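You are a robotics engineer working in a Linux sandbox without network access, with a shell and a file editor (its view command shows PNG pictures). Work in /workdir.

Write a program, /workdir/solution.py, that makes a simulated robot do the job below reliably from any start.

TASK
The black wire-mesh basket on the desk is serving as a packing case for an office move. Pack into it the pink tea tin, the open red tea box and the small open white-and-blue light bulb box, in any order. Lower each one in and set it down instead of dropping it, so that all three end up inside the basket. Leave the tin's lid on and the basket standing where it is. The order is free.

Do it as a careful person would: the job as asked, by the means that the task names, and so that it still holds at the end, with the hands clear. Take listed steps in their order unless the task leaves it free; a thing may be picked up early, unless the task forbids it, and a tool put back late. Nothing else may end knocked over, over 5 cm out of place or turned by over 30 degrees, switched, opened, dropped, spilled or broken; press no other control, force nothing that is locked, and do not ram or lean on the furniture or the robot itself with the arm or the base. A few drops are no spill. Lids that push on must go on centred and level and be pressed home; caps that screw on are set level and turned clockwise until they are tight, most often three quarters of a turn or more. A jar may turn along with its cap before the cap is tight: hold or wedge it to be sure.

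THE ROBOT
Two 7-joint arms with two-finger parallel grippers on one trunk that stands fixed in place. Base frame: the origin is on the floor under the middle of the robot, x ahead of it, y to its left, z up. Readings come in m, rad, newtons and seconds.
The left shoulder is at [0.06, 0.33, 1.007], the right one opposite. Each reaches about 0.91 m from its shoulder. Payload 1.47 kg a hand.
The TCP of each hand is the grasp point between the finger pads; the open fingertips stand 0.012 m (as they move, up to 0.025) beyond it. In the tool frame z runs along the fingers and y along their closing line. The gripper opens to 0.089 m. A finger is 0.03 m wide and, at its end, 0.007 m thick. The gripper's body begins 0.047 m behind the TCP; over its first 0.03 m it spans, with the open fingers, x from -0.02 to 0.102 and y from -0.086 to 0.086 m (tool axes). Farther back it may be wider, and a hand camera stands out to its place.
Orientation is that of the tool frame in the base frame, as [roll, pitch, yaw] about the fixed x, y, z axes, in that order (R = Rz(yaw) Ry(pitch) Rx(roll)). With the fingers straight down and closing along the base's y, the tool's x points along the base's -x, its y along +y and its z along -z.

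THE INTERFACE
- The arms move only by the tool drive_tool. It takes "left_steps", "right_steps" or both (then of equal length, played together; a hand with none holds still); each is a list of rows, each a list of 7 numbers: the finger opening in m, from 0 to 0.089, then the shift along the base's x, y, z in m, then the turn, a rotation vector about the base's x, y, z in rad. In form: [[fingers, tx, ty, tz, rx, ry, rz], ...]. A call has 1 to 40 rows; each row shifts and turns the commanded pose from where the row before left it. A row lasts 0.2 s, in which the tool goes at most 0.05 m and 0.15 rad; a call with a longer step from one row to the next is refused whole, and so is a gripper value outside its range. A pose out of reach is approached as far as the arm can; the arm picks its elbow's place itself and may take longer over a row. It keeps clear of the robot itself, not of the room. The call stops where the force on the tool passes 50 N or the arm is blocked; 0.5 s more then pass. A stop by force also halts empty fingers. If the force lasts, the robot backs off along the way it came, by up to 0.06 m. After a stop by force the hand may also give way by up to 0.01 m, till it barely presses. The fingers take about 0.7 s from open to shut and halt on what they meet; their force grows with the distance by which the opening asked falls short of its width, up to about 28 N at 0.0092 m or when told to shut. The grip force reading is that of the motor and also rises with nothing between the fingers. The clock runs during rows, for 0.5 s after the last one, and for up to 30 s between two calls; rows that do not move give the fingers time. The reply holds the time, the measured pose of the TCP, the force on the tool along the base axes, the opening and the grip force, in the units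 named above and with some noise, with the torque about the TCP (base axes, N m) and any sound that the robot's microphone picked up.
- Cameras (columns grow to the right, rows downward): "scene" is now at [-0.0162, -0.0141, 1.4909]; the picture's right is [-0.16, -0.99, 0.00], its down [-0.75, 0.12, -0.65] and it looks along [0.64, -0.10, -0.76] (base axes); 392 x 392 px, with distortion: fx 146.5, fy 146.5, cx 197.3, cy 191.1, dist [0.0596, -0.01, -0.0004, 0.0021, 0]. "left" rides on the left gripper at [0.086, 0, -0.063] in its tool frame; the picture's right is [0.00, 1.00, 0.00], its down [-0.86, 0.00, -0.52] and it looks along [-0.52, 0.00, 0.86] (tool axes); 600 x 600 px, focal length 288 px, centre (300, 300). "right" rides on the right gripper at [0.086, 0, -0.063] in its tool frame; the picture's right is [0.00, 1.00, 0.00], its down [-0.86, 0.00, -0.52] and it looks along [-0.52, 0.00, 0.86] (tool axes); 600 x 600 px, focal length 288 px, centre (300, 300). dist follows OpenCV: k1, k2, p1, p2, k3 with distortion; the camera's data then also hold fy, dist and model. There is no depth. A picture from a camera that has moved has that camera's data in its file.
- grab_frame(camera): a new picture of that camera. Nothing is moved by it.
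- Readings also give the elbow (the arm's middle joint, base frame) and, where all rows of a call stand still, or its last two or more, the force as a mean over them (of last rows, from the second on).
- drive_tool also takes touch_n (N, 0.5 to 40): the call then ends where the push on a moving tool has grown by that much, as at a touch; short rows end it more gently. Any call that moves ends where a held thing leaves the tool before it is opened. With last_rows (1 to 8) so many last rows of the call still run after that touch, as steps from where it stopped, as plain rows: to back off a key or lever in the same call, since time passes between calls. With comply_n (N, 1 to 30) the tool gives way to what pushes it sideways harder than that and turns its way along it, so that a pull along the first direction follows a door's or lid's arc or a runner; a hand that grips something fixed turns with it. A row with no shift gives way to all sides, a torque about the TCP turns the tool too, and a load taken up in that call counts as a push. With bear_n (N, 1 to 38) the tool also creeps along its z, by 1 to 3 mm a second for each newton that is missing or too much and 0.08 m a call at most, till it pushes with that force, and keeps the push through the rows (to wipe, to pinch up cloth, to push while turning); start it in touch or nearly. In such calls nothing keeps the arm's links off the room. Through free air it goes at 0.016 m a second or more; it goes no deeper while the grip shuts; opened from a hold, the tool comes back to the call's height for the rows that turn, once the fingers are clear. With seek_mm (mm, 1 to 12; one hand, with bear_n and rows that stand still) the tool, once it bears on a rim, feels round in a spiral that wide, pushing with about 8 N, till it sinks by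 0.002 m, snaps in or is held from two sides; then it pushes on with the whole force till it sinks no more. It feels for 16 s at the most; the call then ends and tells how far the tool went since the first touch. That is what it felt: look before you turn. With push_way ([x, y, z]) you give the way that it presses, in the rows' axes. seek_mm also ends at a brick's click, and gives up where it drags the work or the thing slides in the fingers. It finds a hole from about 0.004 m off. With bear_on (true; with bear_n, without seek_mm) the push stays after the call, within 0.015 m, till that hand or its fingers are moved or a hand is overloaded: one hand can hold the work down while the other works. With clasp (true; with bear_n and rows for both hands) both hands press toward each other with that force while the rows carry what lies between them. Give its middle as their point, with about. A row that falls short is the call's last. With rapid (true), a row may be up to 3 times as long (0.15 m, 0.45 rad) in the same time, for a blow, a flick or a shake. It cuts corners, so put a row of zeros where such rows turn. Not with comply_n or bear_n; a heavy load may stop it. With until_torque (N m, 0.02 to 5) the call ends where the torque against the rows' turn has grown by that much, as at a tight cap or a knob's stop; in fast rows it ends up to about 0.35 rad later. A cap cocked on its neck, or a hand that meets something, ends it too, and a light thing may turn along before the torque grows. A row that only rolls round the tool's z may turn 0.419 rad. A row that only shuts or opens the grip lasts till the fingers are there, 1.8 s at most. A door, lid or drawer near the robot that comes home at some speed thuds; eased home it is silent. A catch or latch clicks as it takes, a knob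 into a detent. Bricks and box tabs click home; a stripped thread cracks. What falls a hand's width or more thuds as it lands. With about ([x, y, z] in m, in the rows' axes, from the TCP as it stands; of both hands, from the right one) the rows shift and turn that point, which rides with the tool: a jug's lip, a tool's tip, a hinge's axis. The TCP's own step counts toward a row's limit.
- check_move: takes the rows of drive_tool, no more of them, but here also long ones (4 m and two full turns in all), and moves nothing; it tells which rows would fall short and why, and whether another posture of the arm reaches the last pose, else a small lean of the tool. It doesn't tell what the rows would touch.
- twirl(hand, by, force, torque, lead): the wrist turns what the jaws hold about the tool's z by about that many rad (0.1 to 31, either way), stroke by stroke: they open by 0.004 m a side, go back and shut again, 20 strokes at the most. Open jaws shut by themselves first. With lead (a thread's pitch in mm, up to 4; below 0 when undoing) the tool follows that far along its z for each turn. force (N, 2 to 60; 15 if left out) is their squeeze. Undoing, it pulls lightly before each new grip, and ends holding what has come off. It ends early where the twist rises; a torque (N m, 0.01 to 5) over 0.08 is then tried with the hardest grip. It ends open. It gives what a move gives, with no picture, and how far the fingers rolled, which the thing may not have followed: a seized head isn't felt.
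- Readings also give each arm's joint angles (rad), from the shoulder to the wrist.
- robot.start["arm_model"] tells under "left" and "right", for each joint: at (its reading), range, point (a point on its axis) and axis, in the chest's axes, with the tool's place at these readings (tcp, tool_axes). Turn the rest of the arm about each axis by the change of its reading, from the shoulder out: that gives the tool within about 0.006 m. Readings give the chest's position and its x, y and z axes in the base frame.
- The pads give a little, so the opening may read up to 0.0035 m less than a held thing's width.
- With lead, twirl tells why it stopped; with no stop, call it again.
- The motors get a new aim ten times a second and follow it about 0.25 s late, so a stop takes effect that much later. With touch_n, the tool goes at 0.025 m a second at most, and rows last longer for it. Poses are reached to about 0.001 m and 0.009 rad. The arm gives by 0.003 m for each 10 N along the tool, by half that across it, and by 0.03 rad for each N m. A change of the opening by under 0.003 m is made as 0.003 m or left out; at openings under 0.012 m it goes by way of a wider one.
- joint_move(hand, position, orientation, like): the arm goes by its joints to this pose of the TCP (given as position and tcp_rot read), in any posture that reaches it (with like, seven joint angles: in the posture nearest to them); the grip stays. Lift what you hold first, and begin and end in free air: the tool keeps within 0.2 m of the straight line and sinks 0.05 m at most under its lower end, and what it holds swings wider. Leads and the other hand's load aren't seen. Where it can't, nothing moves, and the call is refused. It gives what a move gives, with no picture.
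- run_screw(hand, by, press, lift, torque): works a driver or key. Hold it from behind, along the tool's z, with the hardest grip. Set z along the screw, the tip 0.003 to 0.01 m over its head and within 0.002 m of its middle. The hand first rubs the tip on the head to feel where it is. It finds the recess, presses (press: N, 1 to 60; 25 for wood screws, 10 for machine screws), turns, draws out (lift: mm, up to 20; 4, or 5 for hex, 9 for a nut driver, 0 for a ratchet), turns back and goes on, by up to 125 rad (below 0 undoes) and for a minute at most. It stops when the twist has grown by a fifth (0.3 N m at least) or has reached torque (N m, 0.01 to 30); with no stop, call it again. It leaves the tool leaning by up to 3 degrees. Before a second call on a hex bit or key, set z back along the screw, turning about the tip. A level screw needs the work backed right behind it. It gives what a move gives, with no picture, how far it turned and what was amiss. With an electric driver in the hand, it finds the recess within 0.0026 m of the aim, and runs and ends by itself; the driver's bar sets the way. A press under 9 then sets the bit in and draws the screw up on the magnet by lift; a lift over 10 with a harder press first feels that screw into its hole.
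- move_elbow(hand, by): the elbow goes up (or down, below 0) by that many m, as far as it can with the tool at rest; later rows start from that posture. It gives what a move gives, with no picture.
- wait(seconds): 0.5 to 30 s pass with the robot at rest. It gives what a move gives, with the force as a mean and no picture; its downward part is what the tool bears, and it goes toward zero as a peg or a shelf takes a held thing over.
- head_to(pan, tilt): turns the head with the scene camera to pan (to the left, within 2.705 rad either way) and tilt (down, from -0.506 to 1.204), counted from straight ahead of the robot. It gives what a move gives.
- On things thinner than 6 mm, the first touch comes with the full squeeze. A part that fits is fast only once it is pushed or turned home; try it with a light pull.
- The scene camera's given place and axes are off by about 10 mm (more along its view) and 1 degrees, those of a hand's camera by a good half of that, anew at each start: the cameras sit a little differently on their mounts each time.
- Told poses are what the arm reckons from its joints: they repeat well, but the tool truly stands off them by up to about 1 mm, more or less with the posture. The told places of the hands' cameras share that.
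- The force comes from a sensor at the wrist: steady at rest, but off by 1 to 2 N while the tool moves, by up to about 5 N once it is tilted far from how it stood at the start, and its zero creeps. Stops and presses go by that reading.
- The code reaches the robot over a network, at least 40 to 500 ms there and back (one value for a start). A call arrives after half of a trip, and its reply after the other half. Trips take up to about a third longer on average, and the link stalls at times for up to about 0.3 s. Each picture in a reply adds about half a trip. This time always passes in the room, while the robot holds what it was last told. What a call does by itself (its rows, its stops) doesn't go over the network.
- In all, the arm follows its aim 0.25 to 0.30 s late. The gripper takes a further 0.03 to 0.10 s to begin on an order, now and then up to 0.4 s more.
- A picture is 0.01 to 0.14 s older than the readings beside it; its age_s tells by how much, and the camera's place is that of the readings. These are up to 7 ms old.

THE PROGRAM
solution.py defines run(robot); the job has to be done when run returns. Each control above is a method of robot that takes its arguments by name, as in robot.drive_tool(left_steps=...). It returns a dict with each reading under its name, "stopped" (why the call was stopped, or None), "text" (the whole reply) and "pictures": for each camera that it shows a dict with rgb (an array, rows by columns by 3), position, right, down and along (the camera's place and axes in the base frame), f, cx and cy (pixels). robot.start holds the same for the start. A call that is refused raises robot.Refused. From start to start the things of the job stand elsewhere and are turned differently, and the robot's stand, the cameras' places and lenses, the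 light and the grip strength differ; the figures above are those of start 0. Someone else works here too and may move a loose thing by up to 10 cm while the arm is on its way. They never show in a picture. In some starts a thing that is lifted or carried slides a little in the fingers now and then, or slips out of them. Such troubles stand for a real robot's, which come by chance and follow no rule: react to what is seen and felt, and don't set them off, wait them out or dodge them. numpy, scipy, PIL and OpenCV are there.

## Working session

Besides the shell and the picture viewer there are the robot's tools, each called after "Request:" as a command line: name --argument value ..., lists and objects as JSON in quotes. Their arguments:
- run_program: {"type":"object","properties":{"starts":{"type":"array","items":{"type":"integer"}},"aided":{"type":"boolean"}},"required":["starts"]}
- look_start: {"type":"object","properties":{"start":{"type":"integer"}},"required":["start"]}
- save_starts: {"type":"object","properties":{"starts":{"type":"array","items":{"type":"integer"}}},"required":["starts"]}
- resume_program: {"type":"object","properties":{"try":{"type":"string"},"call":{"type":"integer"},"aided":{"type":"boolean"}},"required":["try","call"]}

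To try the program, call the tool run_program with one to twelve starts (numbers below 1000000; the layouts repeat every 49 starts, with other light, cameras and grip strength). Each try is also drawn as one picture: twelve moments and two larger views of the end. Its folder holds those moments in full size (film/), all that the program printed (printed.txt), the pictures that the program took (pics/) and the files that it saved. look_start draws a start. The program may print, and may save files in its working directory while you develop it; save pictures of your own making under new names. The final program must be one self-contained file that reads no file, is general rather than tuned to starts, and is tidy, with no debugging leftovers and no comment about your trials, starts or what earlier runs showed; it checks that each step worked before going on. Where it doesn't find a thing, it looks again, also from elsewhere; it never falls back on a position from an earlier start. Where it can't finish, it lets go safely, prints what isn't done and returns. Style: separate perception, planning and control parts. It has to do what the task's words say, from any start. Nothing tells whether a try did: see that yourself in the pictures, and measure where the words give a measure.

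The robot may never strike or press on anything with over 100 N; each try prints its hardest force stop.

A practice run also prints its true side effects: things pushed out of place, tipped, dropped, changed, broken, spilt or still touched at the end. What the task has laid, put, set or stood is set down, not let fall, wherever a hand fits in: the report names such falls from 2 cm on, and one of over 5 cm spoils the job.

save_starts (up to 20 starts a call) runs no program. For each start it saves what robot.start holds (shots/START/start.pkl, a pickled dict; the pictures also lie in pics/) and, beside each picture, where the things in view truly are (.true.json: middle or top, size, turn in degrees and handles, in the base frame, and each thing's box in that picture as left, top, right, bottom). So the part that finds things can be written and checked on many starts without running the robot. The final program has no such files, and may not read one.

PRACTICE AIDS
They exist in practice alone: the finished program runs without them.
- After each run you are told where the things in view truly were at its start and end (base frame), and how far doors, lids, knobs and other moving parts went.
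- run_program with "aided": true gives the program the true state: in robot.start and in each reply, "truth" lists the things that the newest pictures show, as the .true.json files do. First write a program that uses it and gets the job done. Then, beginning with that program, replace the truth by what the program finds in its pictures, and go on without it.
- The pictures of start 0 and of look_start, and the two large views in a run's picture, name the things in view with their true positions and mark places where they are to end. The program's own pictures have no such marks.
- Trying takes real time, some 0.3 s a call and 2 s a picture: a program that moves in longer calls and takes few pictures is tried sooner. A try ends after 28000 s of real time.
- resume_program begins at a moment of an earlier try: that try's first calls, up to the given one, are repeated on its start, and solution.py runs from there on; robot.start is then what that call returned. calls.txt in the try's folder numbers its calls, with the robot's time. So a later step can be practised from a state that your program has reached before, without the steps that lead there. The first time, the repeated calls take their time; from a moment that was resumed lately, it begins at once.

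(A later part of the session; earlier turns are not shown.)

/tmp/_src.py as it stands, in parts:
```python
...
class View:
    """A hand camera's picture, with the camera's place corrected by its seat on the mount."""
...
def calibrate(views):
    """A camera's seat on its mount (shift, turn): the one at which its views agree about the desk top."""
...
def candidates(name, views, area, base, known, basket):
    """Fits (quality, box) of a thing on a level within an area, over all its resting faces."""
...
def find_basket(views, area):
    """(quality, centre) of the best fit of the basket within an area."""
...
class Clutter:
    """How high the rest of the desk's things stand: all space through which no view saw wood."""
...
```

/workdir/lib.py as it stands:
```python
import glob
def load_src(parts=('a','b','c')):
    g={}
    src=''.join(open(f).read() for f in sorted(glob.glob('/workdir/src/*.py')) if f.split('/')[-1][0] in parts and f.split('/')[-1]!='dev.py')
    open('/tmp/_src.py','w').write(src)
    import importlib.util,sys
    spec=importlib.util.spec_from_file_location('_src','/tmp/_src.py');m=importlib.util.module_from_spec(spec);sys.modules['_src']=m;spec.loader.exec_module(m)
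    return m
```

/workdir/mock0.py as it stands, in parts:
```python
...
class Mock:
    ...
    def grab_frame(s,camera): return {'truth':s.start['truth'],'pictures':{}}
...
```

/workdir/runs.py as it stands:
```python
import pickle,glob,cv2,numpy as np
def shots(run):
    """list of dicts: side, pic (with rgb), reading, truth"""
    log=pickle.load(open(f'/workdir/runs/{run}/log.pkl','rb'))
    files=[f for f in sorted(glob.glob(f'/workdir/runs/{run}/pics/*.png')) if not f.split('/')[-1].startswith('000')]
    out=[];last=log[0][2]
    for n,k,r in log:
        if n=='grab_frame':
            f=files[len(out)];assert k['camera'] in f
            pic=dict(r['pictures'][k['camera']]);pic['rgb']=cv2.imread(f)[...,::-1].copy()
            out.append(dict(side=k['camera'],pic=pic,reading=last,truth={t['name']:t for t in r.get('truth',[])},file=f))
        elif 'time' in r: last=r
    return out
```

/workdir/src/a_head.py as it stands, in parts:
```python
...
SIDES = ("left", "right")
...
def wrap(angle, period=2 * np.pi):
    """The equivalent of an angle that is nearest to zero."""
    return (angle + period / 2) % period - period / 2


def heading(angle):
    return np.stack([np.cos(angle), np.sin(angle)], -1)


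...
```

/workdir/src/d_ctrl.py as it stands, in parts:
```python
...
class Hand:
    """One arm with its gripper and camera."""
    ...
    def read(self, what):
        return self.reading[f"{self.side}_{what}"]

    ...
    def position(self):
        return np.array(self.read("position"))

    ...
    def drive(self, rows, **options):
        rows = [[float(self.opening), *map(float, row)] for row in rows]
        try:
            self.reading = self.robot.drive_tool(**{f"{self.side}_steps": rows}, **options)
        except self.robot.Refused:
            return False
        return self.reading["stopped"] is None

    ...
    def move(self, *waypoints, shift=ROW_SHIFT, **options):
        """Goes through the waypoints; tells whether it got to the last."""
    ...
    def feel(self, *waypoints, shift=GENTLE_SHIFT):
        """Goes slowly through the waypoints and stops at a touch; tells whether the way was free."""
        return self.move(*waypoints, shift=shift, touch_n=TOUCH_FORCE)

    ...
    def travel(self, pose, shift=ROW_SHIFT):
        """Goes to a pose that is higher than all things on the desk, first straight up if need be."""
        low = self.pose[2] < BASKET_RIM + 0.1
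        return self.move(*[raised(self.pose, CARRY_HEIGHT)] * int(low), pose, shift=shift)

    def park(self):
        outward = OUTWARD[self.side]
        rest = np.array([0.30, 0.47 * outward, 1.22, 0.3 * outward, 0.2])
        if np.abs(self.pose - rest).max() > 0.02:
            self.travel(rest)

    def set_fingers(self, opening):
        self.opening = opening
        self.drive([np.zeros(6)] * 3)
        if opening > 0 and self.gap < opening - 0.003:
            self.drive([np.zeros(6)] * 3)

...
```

```bash
cd /workdir && cat > tmem.py <<'EOF'
import resource,time,sys,json,glob,cv2,numpy as np
from lib import load_src
M=load_src()
def mem(t): print(t,resource.getrusage(resource.RUSAGE_SELF).ru_maxrss//1024,'MB',round(time.process_time(),1))
mem('import')
from runs import shots
V=[M.View(s['pic']) for s in shots('013_start23')[:16]];mem('load')
M.calibrate(V[:4]);mem('cal');M.calibrate(V[4:8])
V=V[:8]
q,b=M.find_basket(V,M.WORK_AREA);mem('basket')
for n in M.SIZE: M.candidates(n,V,M.WORK_AREA,M.DESK,[],b);mem(n)
M.Clutter(V,b,[]);mem('clutter')
EOF
python3 tmem.py; ls runs/013_start22/pics | head -30
```

```text
import 90 MB 0.5
load 150 MB 1.1
cal 172 MB 2.2
basket 530 MB 4.9
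tea tin 552 MB 7.3
light bulb box 552 MB 8.9
tea box 552 MB 10.4
clutter 552 MB 10.7
000_left.json
000_left.png
000_right.json
000_right.png
000_scene.json
000_scene.png
004_right.json
004_right.png
007_right.json
007_right.png
009_right.json
009_right.png
012_right.json
012_right.png
016_left.json
016_left.png
018_left.json
018_left.png
021_left.json
021_left.png
023_left.json
023_left.png
```

```bash
cd /workdir && cat > exp5.py <<'EOF'

def run(robot):
    H={s:Hand(robot,s) for s in SIDES};H['left'].park();h=H['right'];f=open('dev.txt','w',buffering=1)
    def tin():
        T={t['name']:t for t in robot.grab_frame(camera='right')['truth']};return T['tea tin']
    t=[t for t in robot.start['truth'] if t['name']=='tea tin'][0]
    def pose(t,z):
        yaw=wrap(np.radians(t['yaw']),np.pi/2);return np.r_[np.array(t['centre'][:2])+0.01*heading(yaw),z,yaw,0]
    h.travel(pose(t,1.19));h.move(pose(t,0.9))
    for short in (0.0095,0.005,0.004,0.003,0.0025,0.002,0.0015,0.001):
        t=tin();h.feel(pose(t,0.842));h.set_fingers(0.082-short);h.drive([np.zeros(6)]*3)
        out=f"short {short} gap {h.gap} F {h.read('gripper_force')}"
        h.move(pose(t,0.865),shift=0.035);h.drive([np.zeros(6)]*3);w=h.read('wrist_force')[2];out+=f" w {w} rel {tin()['centre'][2]-h.position[2]:.4f}"
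        for k in range(2): h.drive([[0,0,0.04,0,0,0],[0]*6,[0,0,-0.04,0,0,0],[0]*6])
        t2=tin();out+=f" after shake {t2['centre'][2]-h.position[2]:.4f} tilt {t2['tilt']} F {h.read('gripper_force')}"
        h.feel(pose(t,0.83),shift=0.0025);fs=[]
        for k in range(3):
            h.drive([[0,0,-0.001,0,0,0]]*3+[[0]*6]*2);fs.append((round(h.position[2],4),h.read('wrist_force')[2]))
        print(out,'press',fs,file=f)
        h.set_fingers(0.089);h.move(pose(t,0.9),shift=0.02)
EOF
cat src/a_head.py src/b*.py src/c_plan.py src/d_ctrl.py exp5.py > solution.py
```

```text
(no output)
```

Request:
run_program --starts '[6,16]' --aided true

```text
start 6: the program ran to its end; ended at 212 s after 131 calls; force stops 0; side effects: none; picture: runs/014_start6/film.png
truly, at the start (base frame, m): tea tin middle [0.491, -0.24, 0.806], turned -41.0 degrees; waste paper basket middle [0.643, 0.191, 0.895], turned 86.0 degrees; tea box middle [0.61, -0.061, 0.789], turned 24.0 degrees; light bulb box middle [0.484, 0.41, 0.809], turned -25.0 degrees
truly, at the end (base frame, m): tea tin middle [0.497, -0.245, 0.806], turned -41.0 degrees; waste paper basket middle [0.643, 0.191, 0.895], turned 86.0 degrees; tea box middle [0.61, -0.061, 0.789], turned 24.0 degrees; light bulb box middle [0.484, 0.41, 0.809], turned -25.0 degrees; lid middle [0.497, -0.245, 0.857], turned -41.0 degrees; mouse battery cover middle [0.868, -0.302, 0.778], turned -102.0 degrees; mouse mat middle [0.901, -0.299, 0.751], turned -99.0 degrees
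truly, parts that move: main mouse button slides from 0 (shut) to 1 (open) mm: -0 at the start, -0 to -0 on the way, -0 at the end

start 16: the program ran to its end; ended at 209 s after 131 calls; force stops 0; side effects: none; picture: runs/014_start16/film.png
truly, at the start (base frame, m): tea tin middle [0.632, -0.155, 0.806], turned 92.0 degrees; waste paper basket middle [0.558, 0.254, 0.895], turned -86.0 degrees; tea box middle [0.524, -0.26, 0.789], turned -104.0 degrees; light bulb box middle [0.58, 0.52, 0.809], turned 28.0 degrees
truly, at the end (base frame, m): tea tin middle [0.635, -0.152, 0.806], turned 92.0 degrees; waste paper basket middle [0.558, 0.254, 0.895], turned -86.0 degrees; tea box middle [0.524, -0.26, 0.789], turned -104.0 degrees; light bulb box middle [0.58, 0.52, 0.809], turned 28.0 degrees; lid middle [0.635, -0.152, 0.857], turned 92.0 degrees; mouse battery cover middle [0.868, -0.302, 0.778], turned -102.0 degrees; computer mouse middle [0.891, -0.307, 0.764], turned -102.0 degrees; mouse mat middle [0.901, -0.299, 0.751], turned -99.0 degrees; touchpad middle [0.899, 0.05, 0.776], slid to -0.0 (shut 0.0, open 0.001); second shift key middle [0.977, -0.064, 0.792], slid to -0.0 (shut 0.0, open 0.001); slash key middle [0.977, -0.029, 0.792], slid to -0.0 (shut 0.0, open 0.001); enter key middle [0.996, -0.069, 0.796], slid to -0.0 (shut 0.0, open 0.001); backslash key middle [1.014, -0.076, 0.8], slid to -0.0 (shut 0.0, open 0.001); laptop middle [0.966, 0.05, 0.781], turned -90.0 degrees; space bar middle [0.958, 0.057, 0.788], slid to -0.0 (shut 0.0, open 0.001); letter n key middle [0.977, 0.045, 0.792], slid to -0.0 (shut 0.0, open 0.001)
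truly, parts that move: main mouse button slides from 0 (shut) to 1 (open) mm: -0 at the start, -0 to -0 on the way, -0 at the end; menu mouse button slides from 0 (shut) to 1 (open) mm: -0 at the start, -0 to -0 on the way, -0 at the end; touchpad slides from 0 (shut) to 1 (open) mm: -0 at the start, -0 to -0 on the way, -0 at the end; second shift key slides from 0 (shut) to 1 (open) mm: -0 at the start, -0 to -0 on the way, -0 at the end; slash key slides from 0 (shut) to 1 (open) mm: -0 at the start, -0 to -0 on the way, -0 at the end; enter key slides from 0 (shut) to 1 (open) mm: -0 at the start, -0 to -0 on the way, -0 at the end; backslash key slides from 0 (shut) to 1 (open) mm: -0 at the start, -0 to -0 on the way, -0 at the end; space bar slides from 0 (shut) to 1 (open) mm: -0 at the start, -0 to -0 on the way, -0 at the end
```

```bash
cd /workdir && cat runs/014_start*/dev.txt | sed 's/np.float64//g'
```

```text
short 0.0095 gap 0.0811 F 27.4 w -2.9 rel -0.0359 after shake -0.0362 tilt 0 F 28.1 press [((0.8425), 2.7), ((0.8423), 7.2), ((0.8425), 11.9)]
short 0.005 gap 0.0811 F 15.7 w -3.1 rel -0.0365 after shake -0.0356 tilt 1 F 16.1 press [((0.8426), 2.2), ((0.8424), 6.8), ((0.8421), 10.9)]
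short 0.004 gap 0.0811 F 14.0 w -2.5 rel -0.0358 after shake -0.0355 tilt 0 F 12.8 press [((0.8424), 2.2), ((0.8422), 5.8), ((0.8407), 8.7)]
short 0.003 gap 0.0811 F 8.4 w -2.7 rel -0.0363 after shake -0.0352 tilt 0 F 7.9 press [((0.8422), 2.6), ((0.8407), 5.4), ((0.8379), 5.2)]
short 0.0025 gap 0.0811 F 8.1 w -2.9 rel -0.0348 after shake -0.0350 tilt 1 F 8.3 press [((0.841), 2.6), ((0.84), 5.0), ((0.8373), 5.1)]
short 0.002 gap 0.0811 F 4.1 w -2.8 rel -0.0361 after shake -0.0367 tilt 1 F 3.4 press [((0.8426), 1.2), ((0.8387), 1.9), ((0.8366), 2.0)]
short 0.0015 gap 0.0811 F 1.0 w -2.6 rel -0.0508 after shake -0.0525 tilt 0 F 5.0 press [((0.8589), 2.9), ((0.8569), 2.9), ((0.8543), 2.9)]
short 0.001 gap 0.0811 F 0.8 w -2.9 rel -0.0540 after shake -0.0547 tilt 1 F 1.4 press [((0.8533), 0.5), ((0.8497), 0.8), ((0.8469), 0.2)]
short 0.0095 gap 0.0811 F 27.8 w -2.6 rel -0.0365 after shake -0.0363 tilt 0 F 27.3 press [((0.8425), 2.8), ((0.8424), 9.0), ((0.8424), 15.0)]
short 0.005 gap 0.0811 F 14.1 w -2.6 rel -0.0348 after shake -0.0339 tilt 1 F 13.4 press [((0.8409), 3.7), ((0.8407), 8.5), ((0.8383), 9.7)]
short 0.004 gap 0.0811 F 10.9 w -2.7 rel -0.0361 after shake -0.0353 tilt 1 F 10.6 press [((0.8424), 2.4), ((0.8413), 7.1), ((0.8391), 7.2)]
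short 0.003 gap 0.0811 F 5.5 w -2.8 rel -0.0351 after shake -0.0357 tilt 0 F 4.9 press [((0.8418), 2.7), ((0.8393), 3.8), ((0.8374), 4.9)]
short 0.0025 gap 0.0811 F 3.5 w -2.7 rel -0.0353 after shake -0.0355 tilt 1 F 3.5 press [((0.8411), 0.7), ((0.8397), 3.4), ((0.8363), 3.6)]
short 0.002 gap 0.0811 F 2.7 w -2.8 rel -0.0350 after shake -0.0346 tilt 2 F 2.1 press [((0.8373), 0.0), ((0.8347), 1.4), ((0.8316), 1.4)]
short 0.0015 gap 0.0811 F 0.7 w -0.5 rel -0.0509 after shake -0.0524 tilt 2 F 2.3 press [((0.8565), 1.2), ((0.8528), 1.8), ((0.8504), 1.5)]
short 0.001 gap 0.0811 F 0.1 w -2.7 rel -0.0543 after shake -0.0549 tilt 1 F 1.0 press [((0.8518), 0.5), ((0.8487), 0.2), ((0.8458), 0.0)]
```

```bash
cd /workdir && ls && cat build.sh && wc -l src/*.py && cat src/a_head.py src/b1_view.py src/b2_fit.py
```

```text
__pycache__
build.sh
cal.py
ds.py
e_stub.py
exp1.py
exp2.py
exp3.py
exp4.py
exp5.py
explib.py
fk.py
layouts.pkl
lib.py
mock0.py
mont.py
mounts.pkl
par.sh
pics
runs
runs.py
shots
solution.py
src
start0
summ.py
t1.py
tclut.py
tfind.py
tfit.py
tmem.py
tmoved.py
tover.py
tplan.py
tplan2.py
tplan3.py
tring.py
trk.py
tshape.py
util.py
varm.py
viz
#!/bin/bash
cd /workdir; cat src/a_head.py src/b*.py src/c_plan.py src/d_ctrl.py src/e_job.py "$@" > solution.py; python3 -m py_compile solution.py && wc -l solution.py
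   98 src/a_head.py
  159 src/b1_view.py
  121 src/b2_fit.py
  111 src/b3_find.py
  130 src/b4_scene.py
  390 src/c_plan.py
  125 src/d_ctrl.py
   53 src/dev.py
  186 src/e_job.py
 1373 total
"""Packs the tea tin, the light bulb box and the tea box into the mesh basket.

The tin and the bulb box are stood side by side on the basket's floor and the tea
box is laid on top of them, since the hand cannot bring the low tea box down to
the floor without the wrist meeting the rim. A thing that the packing arm cannot
reach is first set down, by the other arm, on a free part of the desk.

Parts: measures, perception, planning, control, the job.
"""
import itertools
from dataclasses import dataclass, replace
from functools import cached_property

import cv2
import numpy as np
from scipy import ndimage
from scipy.optimize import least_squares
from scipy.spatial.transform import Rotation

# =============================================================================
# Measures (metres, radians, base frame)
# =============================================================================

DESK = 0.75
BASKET_FLOOR = DESK + 0.005
BASKET_RIM = DESK + 0.29
FOOT_RADIUS, RIM_RADIUS = 0.106, 0.127

TIN, BULB, TEA = "tea tin", "light bulb box", "tea box"
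PACKING_ORDER = (TIN, BULB, TEA)
SIZE = {TIN: (0.082, 0.082, 0.116), BULB: (0.062, 0.062, 0.118), TEA: (0.140, 0.066, 0.078)}

SIDES = ("left", "right")
OUTWARD = {"left": 1.0, "right": -1.0}
SHOULDER = {side: np.array([0.06, 0.33 * OUTWARD[side], 1.007]) for side in SIDES}
UPPER_ARM, FOREARM, FOREARM_KINK = 0.2977, 0.3512, 0.22
WRIST_BACK, WRIST_ASIDE, ARM_RADIUS = 0.247, 0.076, 0.048
FULL_OPENING, FINGERTIP = 0.089, 0.02
CAMERA_ON_TOOL = np.array([0.086, 0.0, -0.063])
CAMERA_AXES = np.array([[0.0, -0.855, -0.518], [1.0, 0.0, 0.0], [0.0, -0.518, 0.855]])


def wrap(angle, period=2 * np.pi):
    """The equivalent of an angle that is nearest to zero."""
    return (angle + period / 2) % period - period / 2


def heading(angle):
    return np.stack([np.cos(angle), np.sin(angle)], -1)


def unit(vectors):
    return vectors / np.maximum(np.linalg.norm(vectors, axis=-1, keepdims=True), 1e-9)


def grid(*axes):
    """All combinations of the axes' values, one to a row."""
    return np.array(list(itertools.product(*axes)), float)


@dataclass(frozen=True)
class Box:
    """A thing at rest: middle, heading of its first edge, edges (the last upright), level it stands on."""
    x: float
    y: float
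    yaw: float
    size: tuple
    base: float = DESK

    @property
    def xy(self):
        return np.array([self.x, self.y])

    @property
    def top(self):
        return self.base + self.size[2]

    @property
    def middle(self):
        return np.array([self.x, self.y, self.base + self.size[2] / 2])

    @property
    def axes(self):
        c, s = np.cos(self.yaw), np.sin(self.yaw)
        return np.array([[c, -s, 0], [s, c, 0], [0, 0, 1]])

    def points(self, fractions):
        """Points given in fractions (-1 to 1) of the half edges."""
        return self.middle + (fractions * np.array(self.size) / 2) @ self.axes.T

    def distance(self, points):
        """Signed distance of points from the surface."""
        excess = np.abs((points - self.middle) @ self.axes) - np.array(self.size) / 2
        return np.linalg.norm(np.maximum(excess, 0), axis=-1) + np.minimum(excess.max(-1), 0)


CORNERS = grid((-1, 1), (-1, 1), (-1, 1))



# =============================================================================
# Perception
# =============================================================================

DESK_AREA = ((0.30, 1.15), (-1.0, 1.0))
FINGER_OUTLINE = ((0.0, 0.018), (0.008, 0.018), (0.015, -0.015), (0.038, -0.045), (0.0, -0.045))
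PALM_ROW = 520
FAINT_EDGE = 0.06


def plane_points(area, step, z=DESK):
    """A level lattice of points; rows run along x, columns along y."""
    x, y = np.meshgrid(np.arange(*area[0], step), np.arange(*area[1], step), indexing="ij")
    return np.stack([x, y, np.full_like(x, z)], -1)


def pick(image, pixels):
    """An image's values at pixel positions of any shape; zero outside it."""
    flat = pixels.reshape(-1, 2).astype(np.float32)
    padded = np.vstack([flat, np.zeros((1024 - len(flat) % 1024, 2), np.float32)]).reshape(-1, 1024, 2)
    values = cv2.remap(image, padded, None, cv2.INTER_LINEAR).reshape(-1, *image.shape[2:])
    return values[:len(flat)].reshape(pixels.shape[:-1] + image.shape[2:])


def ramp(values, low, high):
    return np.clip((values - low) / (high - low), 0, 1)


def blur(image, sigma):
    return cv2.GaussianBlur(image, (0, 0), sigma)


class View:
    """A hand camera's picture, with the camera's place corrected by its seat on the mount."""

    def __init__(self, picture, gap=FULL_OPENING, load=None):
        self.rgb = picture["rgb"]
        self.focal = picture["f"]
        self.centre = np.array([picture["cx"], picture["cy"]]) - 0.5
        self.told_place = np.array(picture["position"], float)
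        self.told_axes = np.stack([picture["right"], picture["down"], picture["along"]], 1)
        self.gap, self.load = gap, load
        self.seat(np.zeros(6))

    def seat(self, mount):
        self.place = self.told_place + self.told_axes @ mount[:3]
        self.axes = self.told_axes @ Rotation.from_rotvec(mount[3:]).as_matrix()

    def project(self, points):
        local = (points - self.place) @ self.axes
        return self.centre + self.focal * local[..., :2] / np.maximum(local[..., 2:], 1e-3)

    def on_desk(self, pixels):
        rays = np.c_[(pixels - self.centre) / self.focal, np.ones(len(pixels))] @ self.axes.T
        return self.place + rays * (DESK - self.place[2]) / np.minimum(rays[:, 2:], -1e-3)

    def from_tool(self, points):
        return self.told_place + (points - CAMERA_ON_TOOL) @ CAMERA_AXES @ self.told_axes.T

    def blank(self, mask, points, margin=3):
        """Clears, in a mask, the outline of a convex body."""
        outline = cv2.convexHull(self.project(points).clip(-3000, 3000).astype(np.int32))
        cv2.fillConvexPoly(mask, outline, 0)
        cv2.polylines(mask, [outline], True, 0, 2 * margin)

    def past_fingers(self, margin=3):
        """Mask of what neither the hand nor its load (corners in the tool frame) covers."""
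        mask = np.ones(self.rgb.shape[:2], np.uint8)
        mask[PALM_ROW:] = 0
        for way in (-1, 1):
            finger = np.array([(x, way * (self.gap / 2 + out), z) for x in (-0.016, 0.016) for out, z in FINGER_OUTLINE])
            self.blank(mask, self.from_tool(finger), margin)
        if self.load is not None:
            self.blank(mask, self.from_tool(self.load), 4 * margin)
        return mask

    @cached_property
    def tones(self):
        """Log brightness, red over green, and green over blue."""
        red, green, blue = cv2.split(np.log(blur(self.rgb.astype(np.float32), 0.8) + 6))
        return (red + green + blue) / 3, red - green, green - blue

    @cached_property
    def colours(self):
        """How far (0 to 1) each pixel is anything but desk wood, the tin's pink, and the tea box's red."""
        _, warm, yellow = self.tones
        rosy = ramp(warm - 0.7 * yellow, 0.15, 0.30)
        wood = ramp(warm - 0.25 * yellow, 0.07, 0.16) * ramp(yellow, 0.05, 0.15) * (1 - rosy)
        red = ramp(warm, 0.75, 0.95)
        return cv2.merge([1 - wood, rosy * (1 - red) * (1 - ramp(yellow, 0.0, 0.12)), red])

    @cached_property
    def edges(self):
        """Strength (0 to 1) times the cosine and the sine of twice the direction across each edge."""
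        across, down = (np.dstack([weight * cv2.Sobel(tone, -1, *way, scale=1 / 8)
                                   for weight, tone in zip((1.0, 2.0, 1.5), self.tones)]) for way in ((1, 0), (0, 1)))
        xx, yy, xy = (across * across).sum(2), (down * down).sum(2), (across * down).sum(2)
        return cv2.merge([xx - yy, 2 * xy]) / (xx + yy + FAINT_EDGE ** 2)[..., None]


def desk_matches(first, second, reach):
    """Pairs of desk points at which two views show the same bit of texture."""
    step, half = 0.002, 9
    points = plane_points(DESK_AREA, step)
    textures, shared = [], np.ones(points.shape[:2], np.uint8)
    for view in (first, second):
        pixels = view.project(points)
        shade = pick(np.log(view.rgb.mean(2, dtype=np.float32) + 8), pixels)
        textures.append(blur(shade, 0.8) - blur(shade, 5))
        shared &= pick(view.past_fingers(25), pixels)
    shared = cv2.erode(shared, np.ones((21, 21), np.uint8), borderValue=0)
    wide = half + reach
    shared[:wide], shared[-wide:], shared[:, :wide], shared[:, -wide:] = 0, 0, 0, 0
    corners = cv2.goodFeaturesToTrack(textures[0], 150, 0.002, 8, mask=shared, blockSize=9)
    pairs = []
    for col, row in [] if corners is None else corners[:, 0].astype(int):
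        fit = cv2.matchTemplate(textures[1][row - wide:row + wide + 1, col - wide:col + wide + 1],
                                textures[0][row - half:row + half + 1, col - half:col + half + 1],
                                cv2.TM_CCOEFF_NORMED)
        i, j = np.unravel_index(fit.argmax(), fit.shape)
        if fit[i, j] > 0.75 and 0 < min(i, j) and max(i, j) < 2 * reach:
            shift = [i + vertex(fit[i - 1:i + 2, j]) - reach, j + vertex(fit[i, j - 1:j + 2]) - reach, 0]
            pairs.append((points[row, col], points[row, col] + step * np.array(shift)))
    return np.array(pairs).reshape(-1, 2, 3)


def vertex(three):
    """Where the parabola through three evenly spaced values peaks, from the middle one."""
    return (three[0] - three[2]) / min(2 * (three[0] - 2 * three[1] + three[2]), -1e-9)


def calibrate(views):
    """A camera's seat on its mount (shift, turn): the one at which its views agree about the desk top."""
    mount = np.zeros(6)
    for reach, tolerances in ((25, (0.01, 0.003, 0.001)), (5, (0.0005,))):
        matches = []
        for first, second in itertools.combinations(views, 2):
            pairs = desk_matches(first, second, reach)
            matches.append((first, second, first.project(pairs[:, 0]), second.project(pairs[:, 1])))

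        def misfit(trial, tolerance):
            for view in views:
                view.seat(trial)
            errors = []
            for first, second, here, there in matches:
                spot = first.on_desk(here)
                error = (second.on_desk(there) - spot)[:, :2]
                across = unit(np.cross(second.place - first.place, spot - first.place)[:, :2])
                errors += [(error * across).sum(1), (error * across[:, ::-1] * [1, -1]).sum(1)]
            errors = np.concatenate(errors) / tolerance
            return np.r_[np.sign(errors) * np.sqrt(np.log1p(errors ** 2)), trial / 0.01]

        for tolerance in tolerances:
            mount = least_squares(misfit, mount, x_scale=0.01, args=(tolerance,), max_nfev=40).x
        for view in views:
            view.seat(mount)
    return mount


class Evidence:
    """What one view says about outlines near a point, leaving out what is known to stand in front."""

    def __init__(self, view, near, screens=(), basket=None):
        self.view = view
        self.scale = view.focal / np.linalg.norm(near - view.place)
        self.mask = view.past_fingers()
        for box in screens:
            if np.linalg.norm(box.middle - view.place) < np.linalg.norm(near - view.place):
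                view.blank(self.mask, box.points(CORNERS), 1)
        if basket is not None:
            rim = ring(basket, RIM_RADIUS, BASKET_RIM - 0.004, 48)
            for piece in np.stack([rim, np.roll(rim, 1, 0)], 1):
                depth = ((piece - view.place) @ view.axes[:, 2]).min()
                if depth > 0.03:
                    view.blank(self.mask, piece, int(0.007 * view.focal / depth))
        self.fields = {}

    def field(self, slack):
        """Edges, the slope of 'not wood' and the mask, smeared over so many metres."""
        if slack not in self.fields:
            sigma = max(slack * self.scale, 0.7)
            solid = self.view.colours[..., 0]
            slope = [cv2.Sobel(solid, -1, *way, scale=2.5 * np.hypot(sigma, 1) / 8) for way in ((1, 0), (0, 1))]
            layers = np.dstack([self.view.edges * np.hypot(sigma / 1.5, 1), *slope])
            self.fields[slack] = blur(layers * self.mask[..., None], sigma)
        return self.fields[slack]

    def along(self, pixels, normals, slack):
        """At points of a supposed outline: the edge along it, the step from thing to wood outward, the mask."""
        values = pick(self.field(slack), pixels)
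        x, y = normals[..., 0], normals[..., 1]
        return (values[..., 0] * (x * x - y * y) + values[..., 1] * 2 * x * y,
                -values[..., 2] * x - values[..., 3] * y, pick(self.mask, pixels))

    def colours_at(self, points):
        """Sums, over the last axis but one of the points, of the three colours and of what is visible."""
        pixels = self.view.project(points)
        visible = pick(self.mask, pixels)[..., None].astype(np.float32)
        return np.concatenate([pick(self.view.colours, pixels) * visible, visible], -1).sum(-2)


def ring(centre, radius, z, count):
    around = radius * heading(np.arange(count) * 2 * np.pi / count)
    xy = np.asarray(centre)[..., None, :] + around
    return np.concatenate([xy, np.full(xy.shape[:-1] + (1,), z)], -1)


def placed(points, places):
    """Points of a thing's own frame for each of its places (x, y, yaw)."""
    cos, sin = np.cos(places[:, 2:]), np.sin(places[:, 2:])
    x, y, z = points.T
    return np.stack([places[:, :1] + cos * x - sin * y, places[:, 1:2] + sin * x + cos * y, z + 0 * cos], -1)


EDGE_MIDDLES = np.array([f for f in grid(*[(-1, 0, 1)] * 3) if np.abs(f).sum() == 2])
EDGE_WAYS = 1 - np.abs(EDGE_MIDDLES)
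CORE = grid((-0.7, 0, 0.7), (-0.7, 0, 0.7), (-0.6, 0.1, 0.8))
INSETS = {TIN: (0.0023, 0.0070, 0.0028), BULB: (0.0035, 0.0013, 0.0012), TEA: (0.0045, 0.0020, 0.0010)}
SEEN_HEIGHT = {TIN: 0.1135, BULB: 0.120, TEA: 0.080}


class Outline:
    """The edges of a thing that rests on one of its faces; by INSETS its top edges, its
    long corners and its bottom edges lie within its hull."""

    def __init__(self, name, size, base):
        self.name, self.size, self.base = name, tuple(size), base
        own_up = np.array(size) == SIZE[name][2]
        self.half = np.where(own_up, SEEN_HEIGHT[name], size) / 2
        self.middle = np.array([0, 0, base + self.half[2]])
        top, corner, bottom = INSETS[name]
        end = EDGE_MIDDLES @ own_up
        insets = np.where(end == 0, corner, np.where(end > 0, top, bottom) if own_up[2] else (top + bottom) / 2)
        middles = self.middle + EDGE_MIDDLES * (self.half - insets[:, None] * ~own_up)
        self.ends = [middles + way * EDGE_WAYS * self.half for way in (-0.72, 0.72)]

    def match(self, evidence, places, slack, count=6):
        """For each place: how well the picture shows this outline, and the share of it that is in sight."""
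        view = evidence.view
        ends = [view.project(placed(end, places)) for end in self.ends]
        offset = view.place[:2] - places[:, :2]
        eye = np.c_[(offset * heading(places[:, 2])).sum(1), (offset * heading(places[:, 2] + np.pi / 2)).sum(1),
                    np.full(len(places), view.place[2] - self.middle[2])]
        faces = (eye[:, None] * EDGE_MIDDLES > self.half).sum(-1)
        run = ends[1] - ends[0]
        normals = unit(run[..., ::-1] * [1, -1])
        inside = view.project(placed(self.middle[None], places))
        normals *= np.sign(((ends[0] - inside) * normals).sum(-1, keepdims=True))
        pixels = ends[0][:, :, None] + run[:, :, None] * ((np.arange(count) + 0.5) / count)[:, None]
        edge, step, visible = (v.mean(2) for v in evidence.along(pixels, normals[:, :, None], slack))
        weights = np.linalg.norm(run, axis=-1) * (faces > 0)
        weights /= weights.sum(1, keepdims=True) + 1e-9
        return (weights * (edge + 0.7 * step * (faces == 1))).sum(1), (weights * visible).sum(1)

    def support(self, evidences, places, slack, count=6):
        return sum(self.match(evidence, places, slack, count)[0] for evidence in evidences)

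    def settle(self, evidences, place, strides=(0.004, 0.002, 0.001, 0.0004)):
        """The nearby place that the pictures support best."""
        steps = grid(*[np.arange(-2, 3)] * 3) * [1, 1, 1 / self.half[:2].max()]
        for stride in strides:
            trials = place + stride * steps
            place = trials[np.argmax(self.support(evidences, trials, max(stride, 0.001), 10))]
        return place

    def colours(self, evidences, places):
        """Shares of the silhouette that are not wood, pink and red, and the number of views of it."""
        core = placed(self.middle + CORE * self.half, places)
        sums = sum(evidence.colours_at(core) for evidence in evidences)
        return np.c_[sums[:, :3] / (sums[:, 3:] + 1), sums[:, 3] / len(CORE)]

    def quality(self, evidences, place):
        """Mean match over what is in sight, and how many whole views that amounts to."""
        match, sight = np.sum([self.match(evidence, place[None], 0.001, 16) for evidence in evidences], 0)[:, 0]
        return match / (sight + 0.1), sight

    def box(self, place):
        return Box(*place, self.size, self.base)
```

```bash
cd /workdir && cat src/b3_find.py src/b4_scene.py
```

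```text
WORK_AREA = ((0.34, 0.86), (-0.85, 0.85))


def area_round(xy, radius):
    return tuple((max(middle - radius, low), min(middle + radius, high))
                 for middle, (low, high) in zip(xy, WORK_AREA))


def within(area, xy):
    return all(low <= value <= high for value, (low, high) in zip(xy, area))


def best_apart(places, scores, count, spacing=0.03):
    """The best-scoring places that are not next to a better one."""
    chosen = []
    while len(chosen) < count and len(places):
        chosen.append(places[np.argmax(scores)])
        far = np.linalg.norm(places[:, :2] - chosen[-1][:2], axis=1) > spacing
        places, scores = places[far], scores[far]
    return chosen


def resting_sizes(name):
    """A thing's edges for each face that it can rest on, its own foot first."""
    long, short, high = SIZE[name]
    return list(dict.fromkeys([(long, short, high), (max(long, high), min(long, high), short), (high, short, long)]))


def looks_like(name, colours):
    solid, pink, red, views = colours.T
    own = {TIN: pink > 0.15, TEA: (red > 0.025) & (pink < 0.15), BULB: (pink < 0.12) & (red < 0.04)}[name]
    return own & (solid > 0.72) & (views > 0.9)


def candidates(name, views, area, base, known, basket):
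    """Fits (quality, box) of a thing on a level within an area, over all its resting faces."""
    cells = plane_points(area, 0.01, 0.0).reshape(-1, 3)
    inside = np.linalg.norm(cells[:, :2] - basket, axis=1) - FOOT_RADIUS
    cells = cells[inside > 0.025 if base == DESK else inside < -0.02]
    for box in known:
        cells = cells[box.distance(cells + [0, 0, base + 0.03]) > 0.02]
    if not len(cells):
        return []
    overview = [Evidence(view, np.r_[view.place[:2] + 0.15, base], basket=basket) for view in views]
    found = []
    for size in resting_sizes(name):
        outline = Outline(name, size, base)
        slim = Outline(name, (min(size[:2]) * 0.8,) * 2 + size[2:], base)
        spots = cells[slim.colours(overview, cells)[:, 0] > 0.6]
        period = np.pi / 2 if size[0] == size[1] else np.pi
        yaws = np.arange(0, period, 0.018 / size[0])
        places = (spots[:, None] + yaws[:, None] * [0, 0, 1]).reshape(-1, 3)
        places = places[looks_like(name, outline.colours(overview, places))]
        if not len(places):
            continue
        match, sight = np.sum([outline.match(evidence, places, 0.004, 3) for evidence in overview], 0)
        for place in best_apart(places, match / (sight + 1), 3):
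            close = [Evidence(view, outline.box(place).middle, known, basket) for view in views]
            close = [evidence for evidence in close if outline.match(evidence, place[None], 0.004)[1] > 0.2]
            if close:
                place = outline.settle(close, place)
                quality, sight = outline.quality(close, place)
                if sight > 1.2 and looks_like(name, outline.colours(close, place[None])):
                    found.append((quality, outline.box(place)))
    return sorted(found, key=lambda fit: -fit[0])


def basket_match(evidence, centres, slack, count=48):
    """For each centre: how well the picture shows the basket's rim and foot, and the share in sight."""
    match, sight = 0.0, 0.0
    for radius, z, weight in BASKET_RINGS:
        points = ring(centres, radius, z, count)
        pixels = evidence.view.project(points)
        normals = unit((np.roll(pixels, 1, -2) - np.roll(pixels, -1, -2))[..., ::-1] * [1, -1])
        edge, _, visible = evidence.along(pixels, normals, slack)
        match, sight = match + weight * edge.mean(-1), sight + weight * visible.mean(-1)
    return match, sight


BASKET_RINGS = ((0.129, BASKET_RIM - 0.002, 0.3), (0.124, BASKET_RIM - 0.002, 0.3), (0.1085, DESK + 0.027, 0.4))


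def find_basket(views, area):
    """(quality, centre) of the best fit of the basket within an area."""
    evidences = [Evidence(view, np.r_[view.place[:2] + 0.1, BASKET_RIM - 0.1]) for view in views]
    centres = plane_points(area, 0.008).reshape(-1, 3)[:, :2]
    for stride in (0.004, 0.002, 0.001, 0.0005):
        match, sight = np.sum([basket_match(e, centres, max(stride, 0.001), 24 if stride > 0.002 else 96)
                               for e in evidences], 0)
        best = np.argmax(match)
        centre, quality = centres[best], match[best] / (sight[best] + 0.2)
        centres = centre + stride / 2 * grid(*[np.arange(-3, 4)] * 2)
    return quality, centre


def find_desk_edge(views):
    """(x at y = 0, slope) of the desk's near edge."""
    evidences = [Evidence(view, np.r_[view.place[:2], DESK]) for view in views]
    lines = grid(np.arange(0.28, 0.52, 0.003), np.arange(-0.15, 0.151, 0.006))
    y = np.linspace(-0.7, 0.7, 36)
    points = np.stack(np.broadcast_arrays(lines[:, :1] + lines[:, 1:] * y, y, DESK), -1)
    score = 0.0
    for evidence in evidences:
        pixels = evidence.view.project(points)
        normals = unit(np.gradient(pixels, axis=1)[..., ::-1] * [1, -1])
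        normals *= np.sign(((evidence.view.project(points + [0.01, 0, 0]) - pixels) * normals).sum(-1, keepdims=True))
        edge, step, _ = evidence.along(pixels, normals, 0.003)
        score = score + (edge + step).sum(1)
    return lines[np.argmax(score)]


class Clutter:
    """How high the rest of the desk's things stand: all space through which no view saw wood."""
    AREA, STEP = ((0.30, 0.98), (-0.95, 0.95)), 0.01

    def __init__(self, views, basket, boxes):
        self.edge = find_desk_edge(views)
        levels = np.arange(DESK, BASKET_RIM, 0.02)
        points = np.stack([plane_points(self.AREA, self.STEP, z) for z in levels])
        wood, covered = np.zeros(points.shape[:-1]), np.zeros(points.shape[:-1])
        for view in views:
            mask = Evidence(view, np.r_[basket, DESK], basket=basket).mask
            view.blank(mask, ring(basket, FOOT_RADIUS + 0.012, DESK + 0.015, 24))
            for box in boxes:
                view.blank(mask, box.points(CORNERS))
            pixels = view.project(points)
            landing = view.place + (points - view.place) * (view.place[2] - DESK) / (view.place[2] - points[..., 2:])
            telling = pick(mask, pixels) * (self.inland(landing) > 0.01)
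            solid = pick(blur(view.colours[..., 0], 1.5), pixels)
            wood, covered = wood + telling * (solid < 0.6), covered + telling
        taken = np.cumprod((wood == 0) & (covered > 0), axis=0)
        self.height = DESK + 0.02 * ndimage.median_filter(taken.sum(0), 3)
        self.margin = self.STEP * ndimage.distance_transform_edt(taken[0] == 0)

    def inland(self, points):
        """How far points lie beyond the desk's near edge."""
        return points[..., 0] - self.edge[0] - self.edge[1] * points[..., 1]

    def lookup(self, table, points):
        cells = [(points[..., i] - self.AREA[i][0]) / self.STEP for i in (0, 1)]
        return ndimage.map_coordinates(table, cells, order=1, mode="nearest")

    def dip(self, points):
        """How deep points lie under the top of the clutter."""
        return np.maximum(self.lookup(self.height, points) + 0.01 - points[..., 2], 0)

    def bare_round(self, spots):
        """Radius of the bare desk round each spot."""
        return self.lookup(self.margin, spots)


SURE_QUALITY, FAIR_QUALITY, BASKET_QUALITY, LEAST_QUALITY = 0.88, 0.70, 0.55, 0.48
SAME_PLACE = 0.015


class Scene:
    """What is known of the desk: the basket's centre, a box for each thing that was found, and the clutter."""

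    def __init__(self):
        self.basket, self.clutter = None, None
        self.boxes = {}
        self.lookalikes = {}
        self.mishaps = []

    def in_basket(self, box):
        return box.base > DESK + 0.002

    def others(self, name):
        return [box for other, box in self.boxes.items() if other != name]

    def note_mishap(self, station):
        self.mishaps.append(station)

    def mishaps_near(self, side, pose):
        return sum(station.side == side and np.all(np.abs(station.pose - pose) < (0.012, 0.012, 0.02, 0.3, 0.1))
                   for station in self.mishaps)

    def survey(self, views, least):
        """Takes in views of the whole desk."""
        quality, centre = find_basket(views, WORK_AREA)
        if quality > BASKET_QUALITY:
            self.basket = centre
            self.review(views, WORK_AREA, least)
            self.clutter = self.clutter or Clutter(views, self.basket, self.boxes.values())

    def follow_basket(self, views):
        """Tells whether the views show the basket elsewhere; if so, its contents are taken to have gone along."""
        quality, centre = find_basket(views, area_round(self.basket, 0.11))
        shift = centre - self.basket
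        if quality < BASKET_QUALITY or np.linalg.norm(shift) < 0.006:
            return False
        self.basket = centre
        for name, box in self.boxes.items():
            if self.in_basket(box):
                self.boxes[name] = replace(box, x=box.x + shift[0], y=box.y + shift[1])
        return True

    def review(self, views, area, least):
        """Checks the things known within an area against new views, and seeks there those that are missing.
        A packed thing that the views don't show may just be covered, and is kept."""
        for name in (TIN, TEA, BULB):
            box = self.boxes.get(name)
            if box and (not within(area, box.xy) or self.refit(name, views)):
                continue
            if box and self.in_basket(box):
                self.seek(name, views, area_round(self.basket, FOOT_RADIUS), least)
            elif not self.seek(name, views, area, least):
                self.boxes.pop(name, None)

    def seek(self, name, views, area, least):
        """Seeks a thing on the desk and in the basket; tells whether it was found."""
        others = self.others(name)
        levels = [DESK]
        if name in self.lookalikes:
            levels += [BASKET_FLOOR] + [box.top for box in others if self.in_basket(box)]
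        fits = [(quality - 0.2 * any(np.linalg.norm(box.xy - xy) < 0.03 for xy in self.lookalikes.get(name, ())), box)
                for base in levels for quality, box in candidates(name, views, area, base, others, self.basket)]
        quality, best = max(fits, key=lambda fit: fit[0], default=(0.0, None))
        if quality < least:
            return False
        self.boxes[name] = best
        self.lookalikes.setdefault(name, [box.xy for _, box in fits if np.linalg.norm(box.xy - best.xy) > 0.12])
        return True

    def refit(self, name, views):
        """Brings a thing's box up to date, if the views show it about where it was thought to be."""
        box = self.boxes[name]
        outline = Outline(name, box.size, box.base)
        evidences = [Evidence(view, box.middle, self.others(name), self.basket) for view in views]
        place = outline.settle(evidences, np.array([box.x, box.y, box.yaw]))
        steps = np.arange(-0.11, 0.111, 0.004)
        around = place + grid(steps, steps, (0,))
        rival = outline.settle(evidences, around[np.argmax(outline.support(evidences, around, 0.003, 4))])
        here, there = outline.support(evidences, np.array([place, rival]), 0.001, 16)
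        place = rival if there > here + 0.1 else place
        if np.linalg.norm(place[:2] - box.xy) > SAME_PLACE or outline.quality(evidences, place)[0] < LEAST_QUALITY:
            return False
        self.boxes[name] = outline.box(place)
        return True
```

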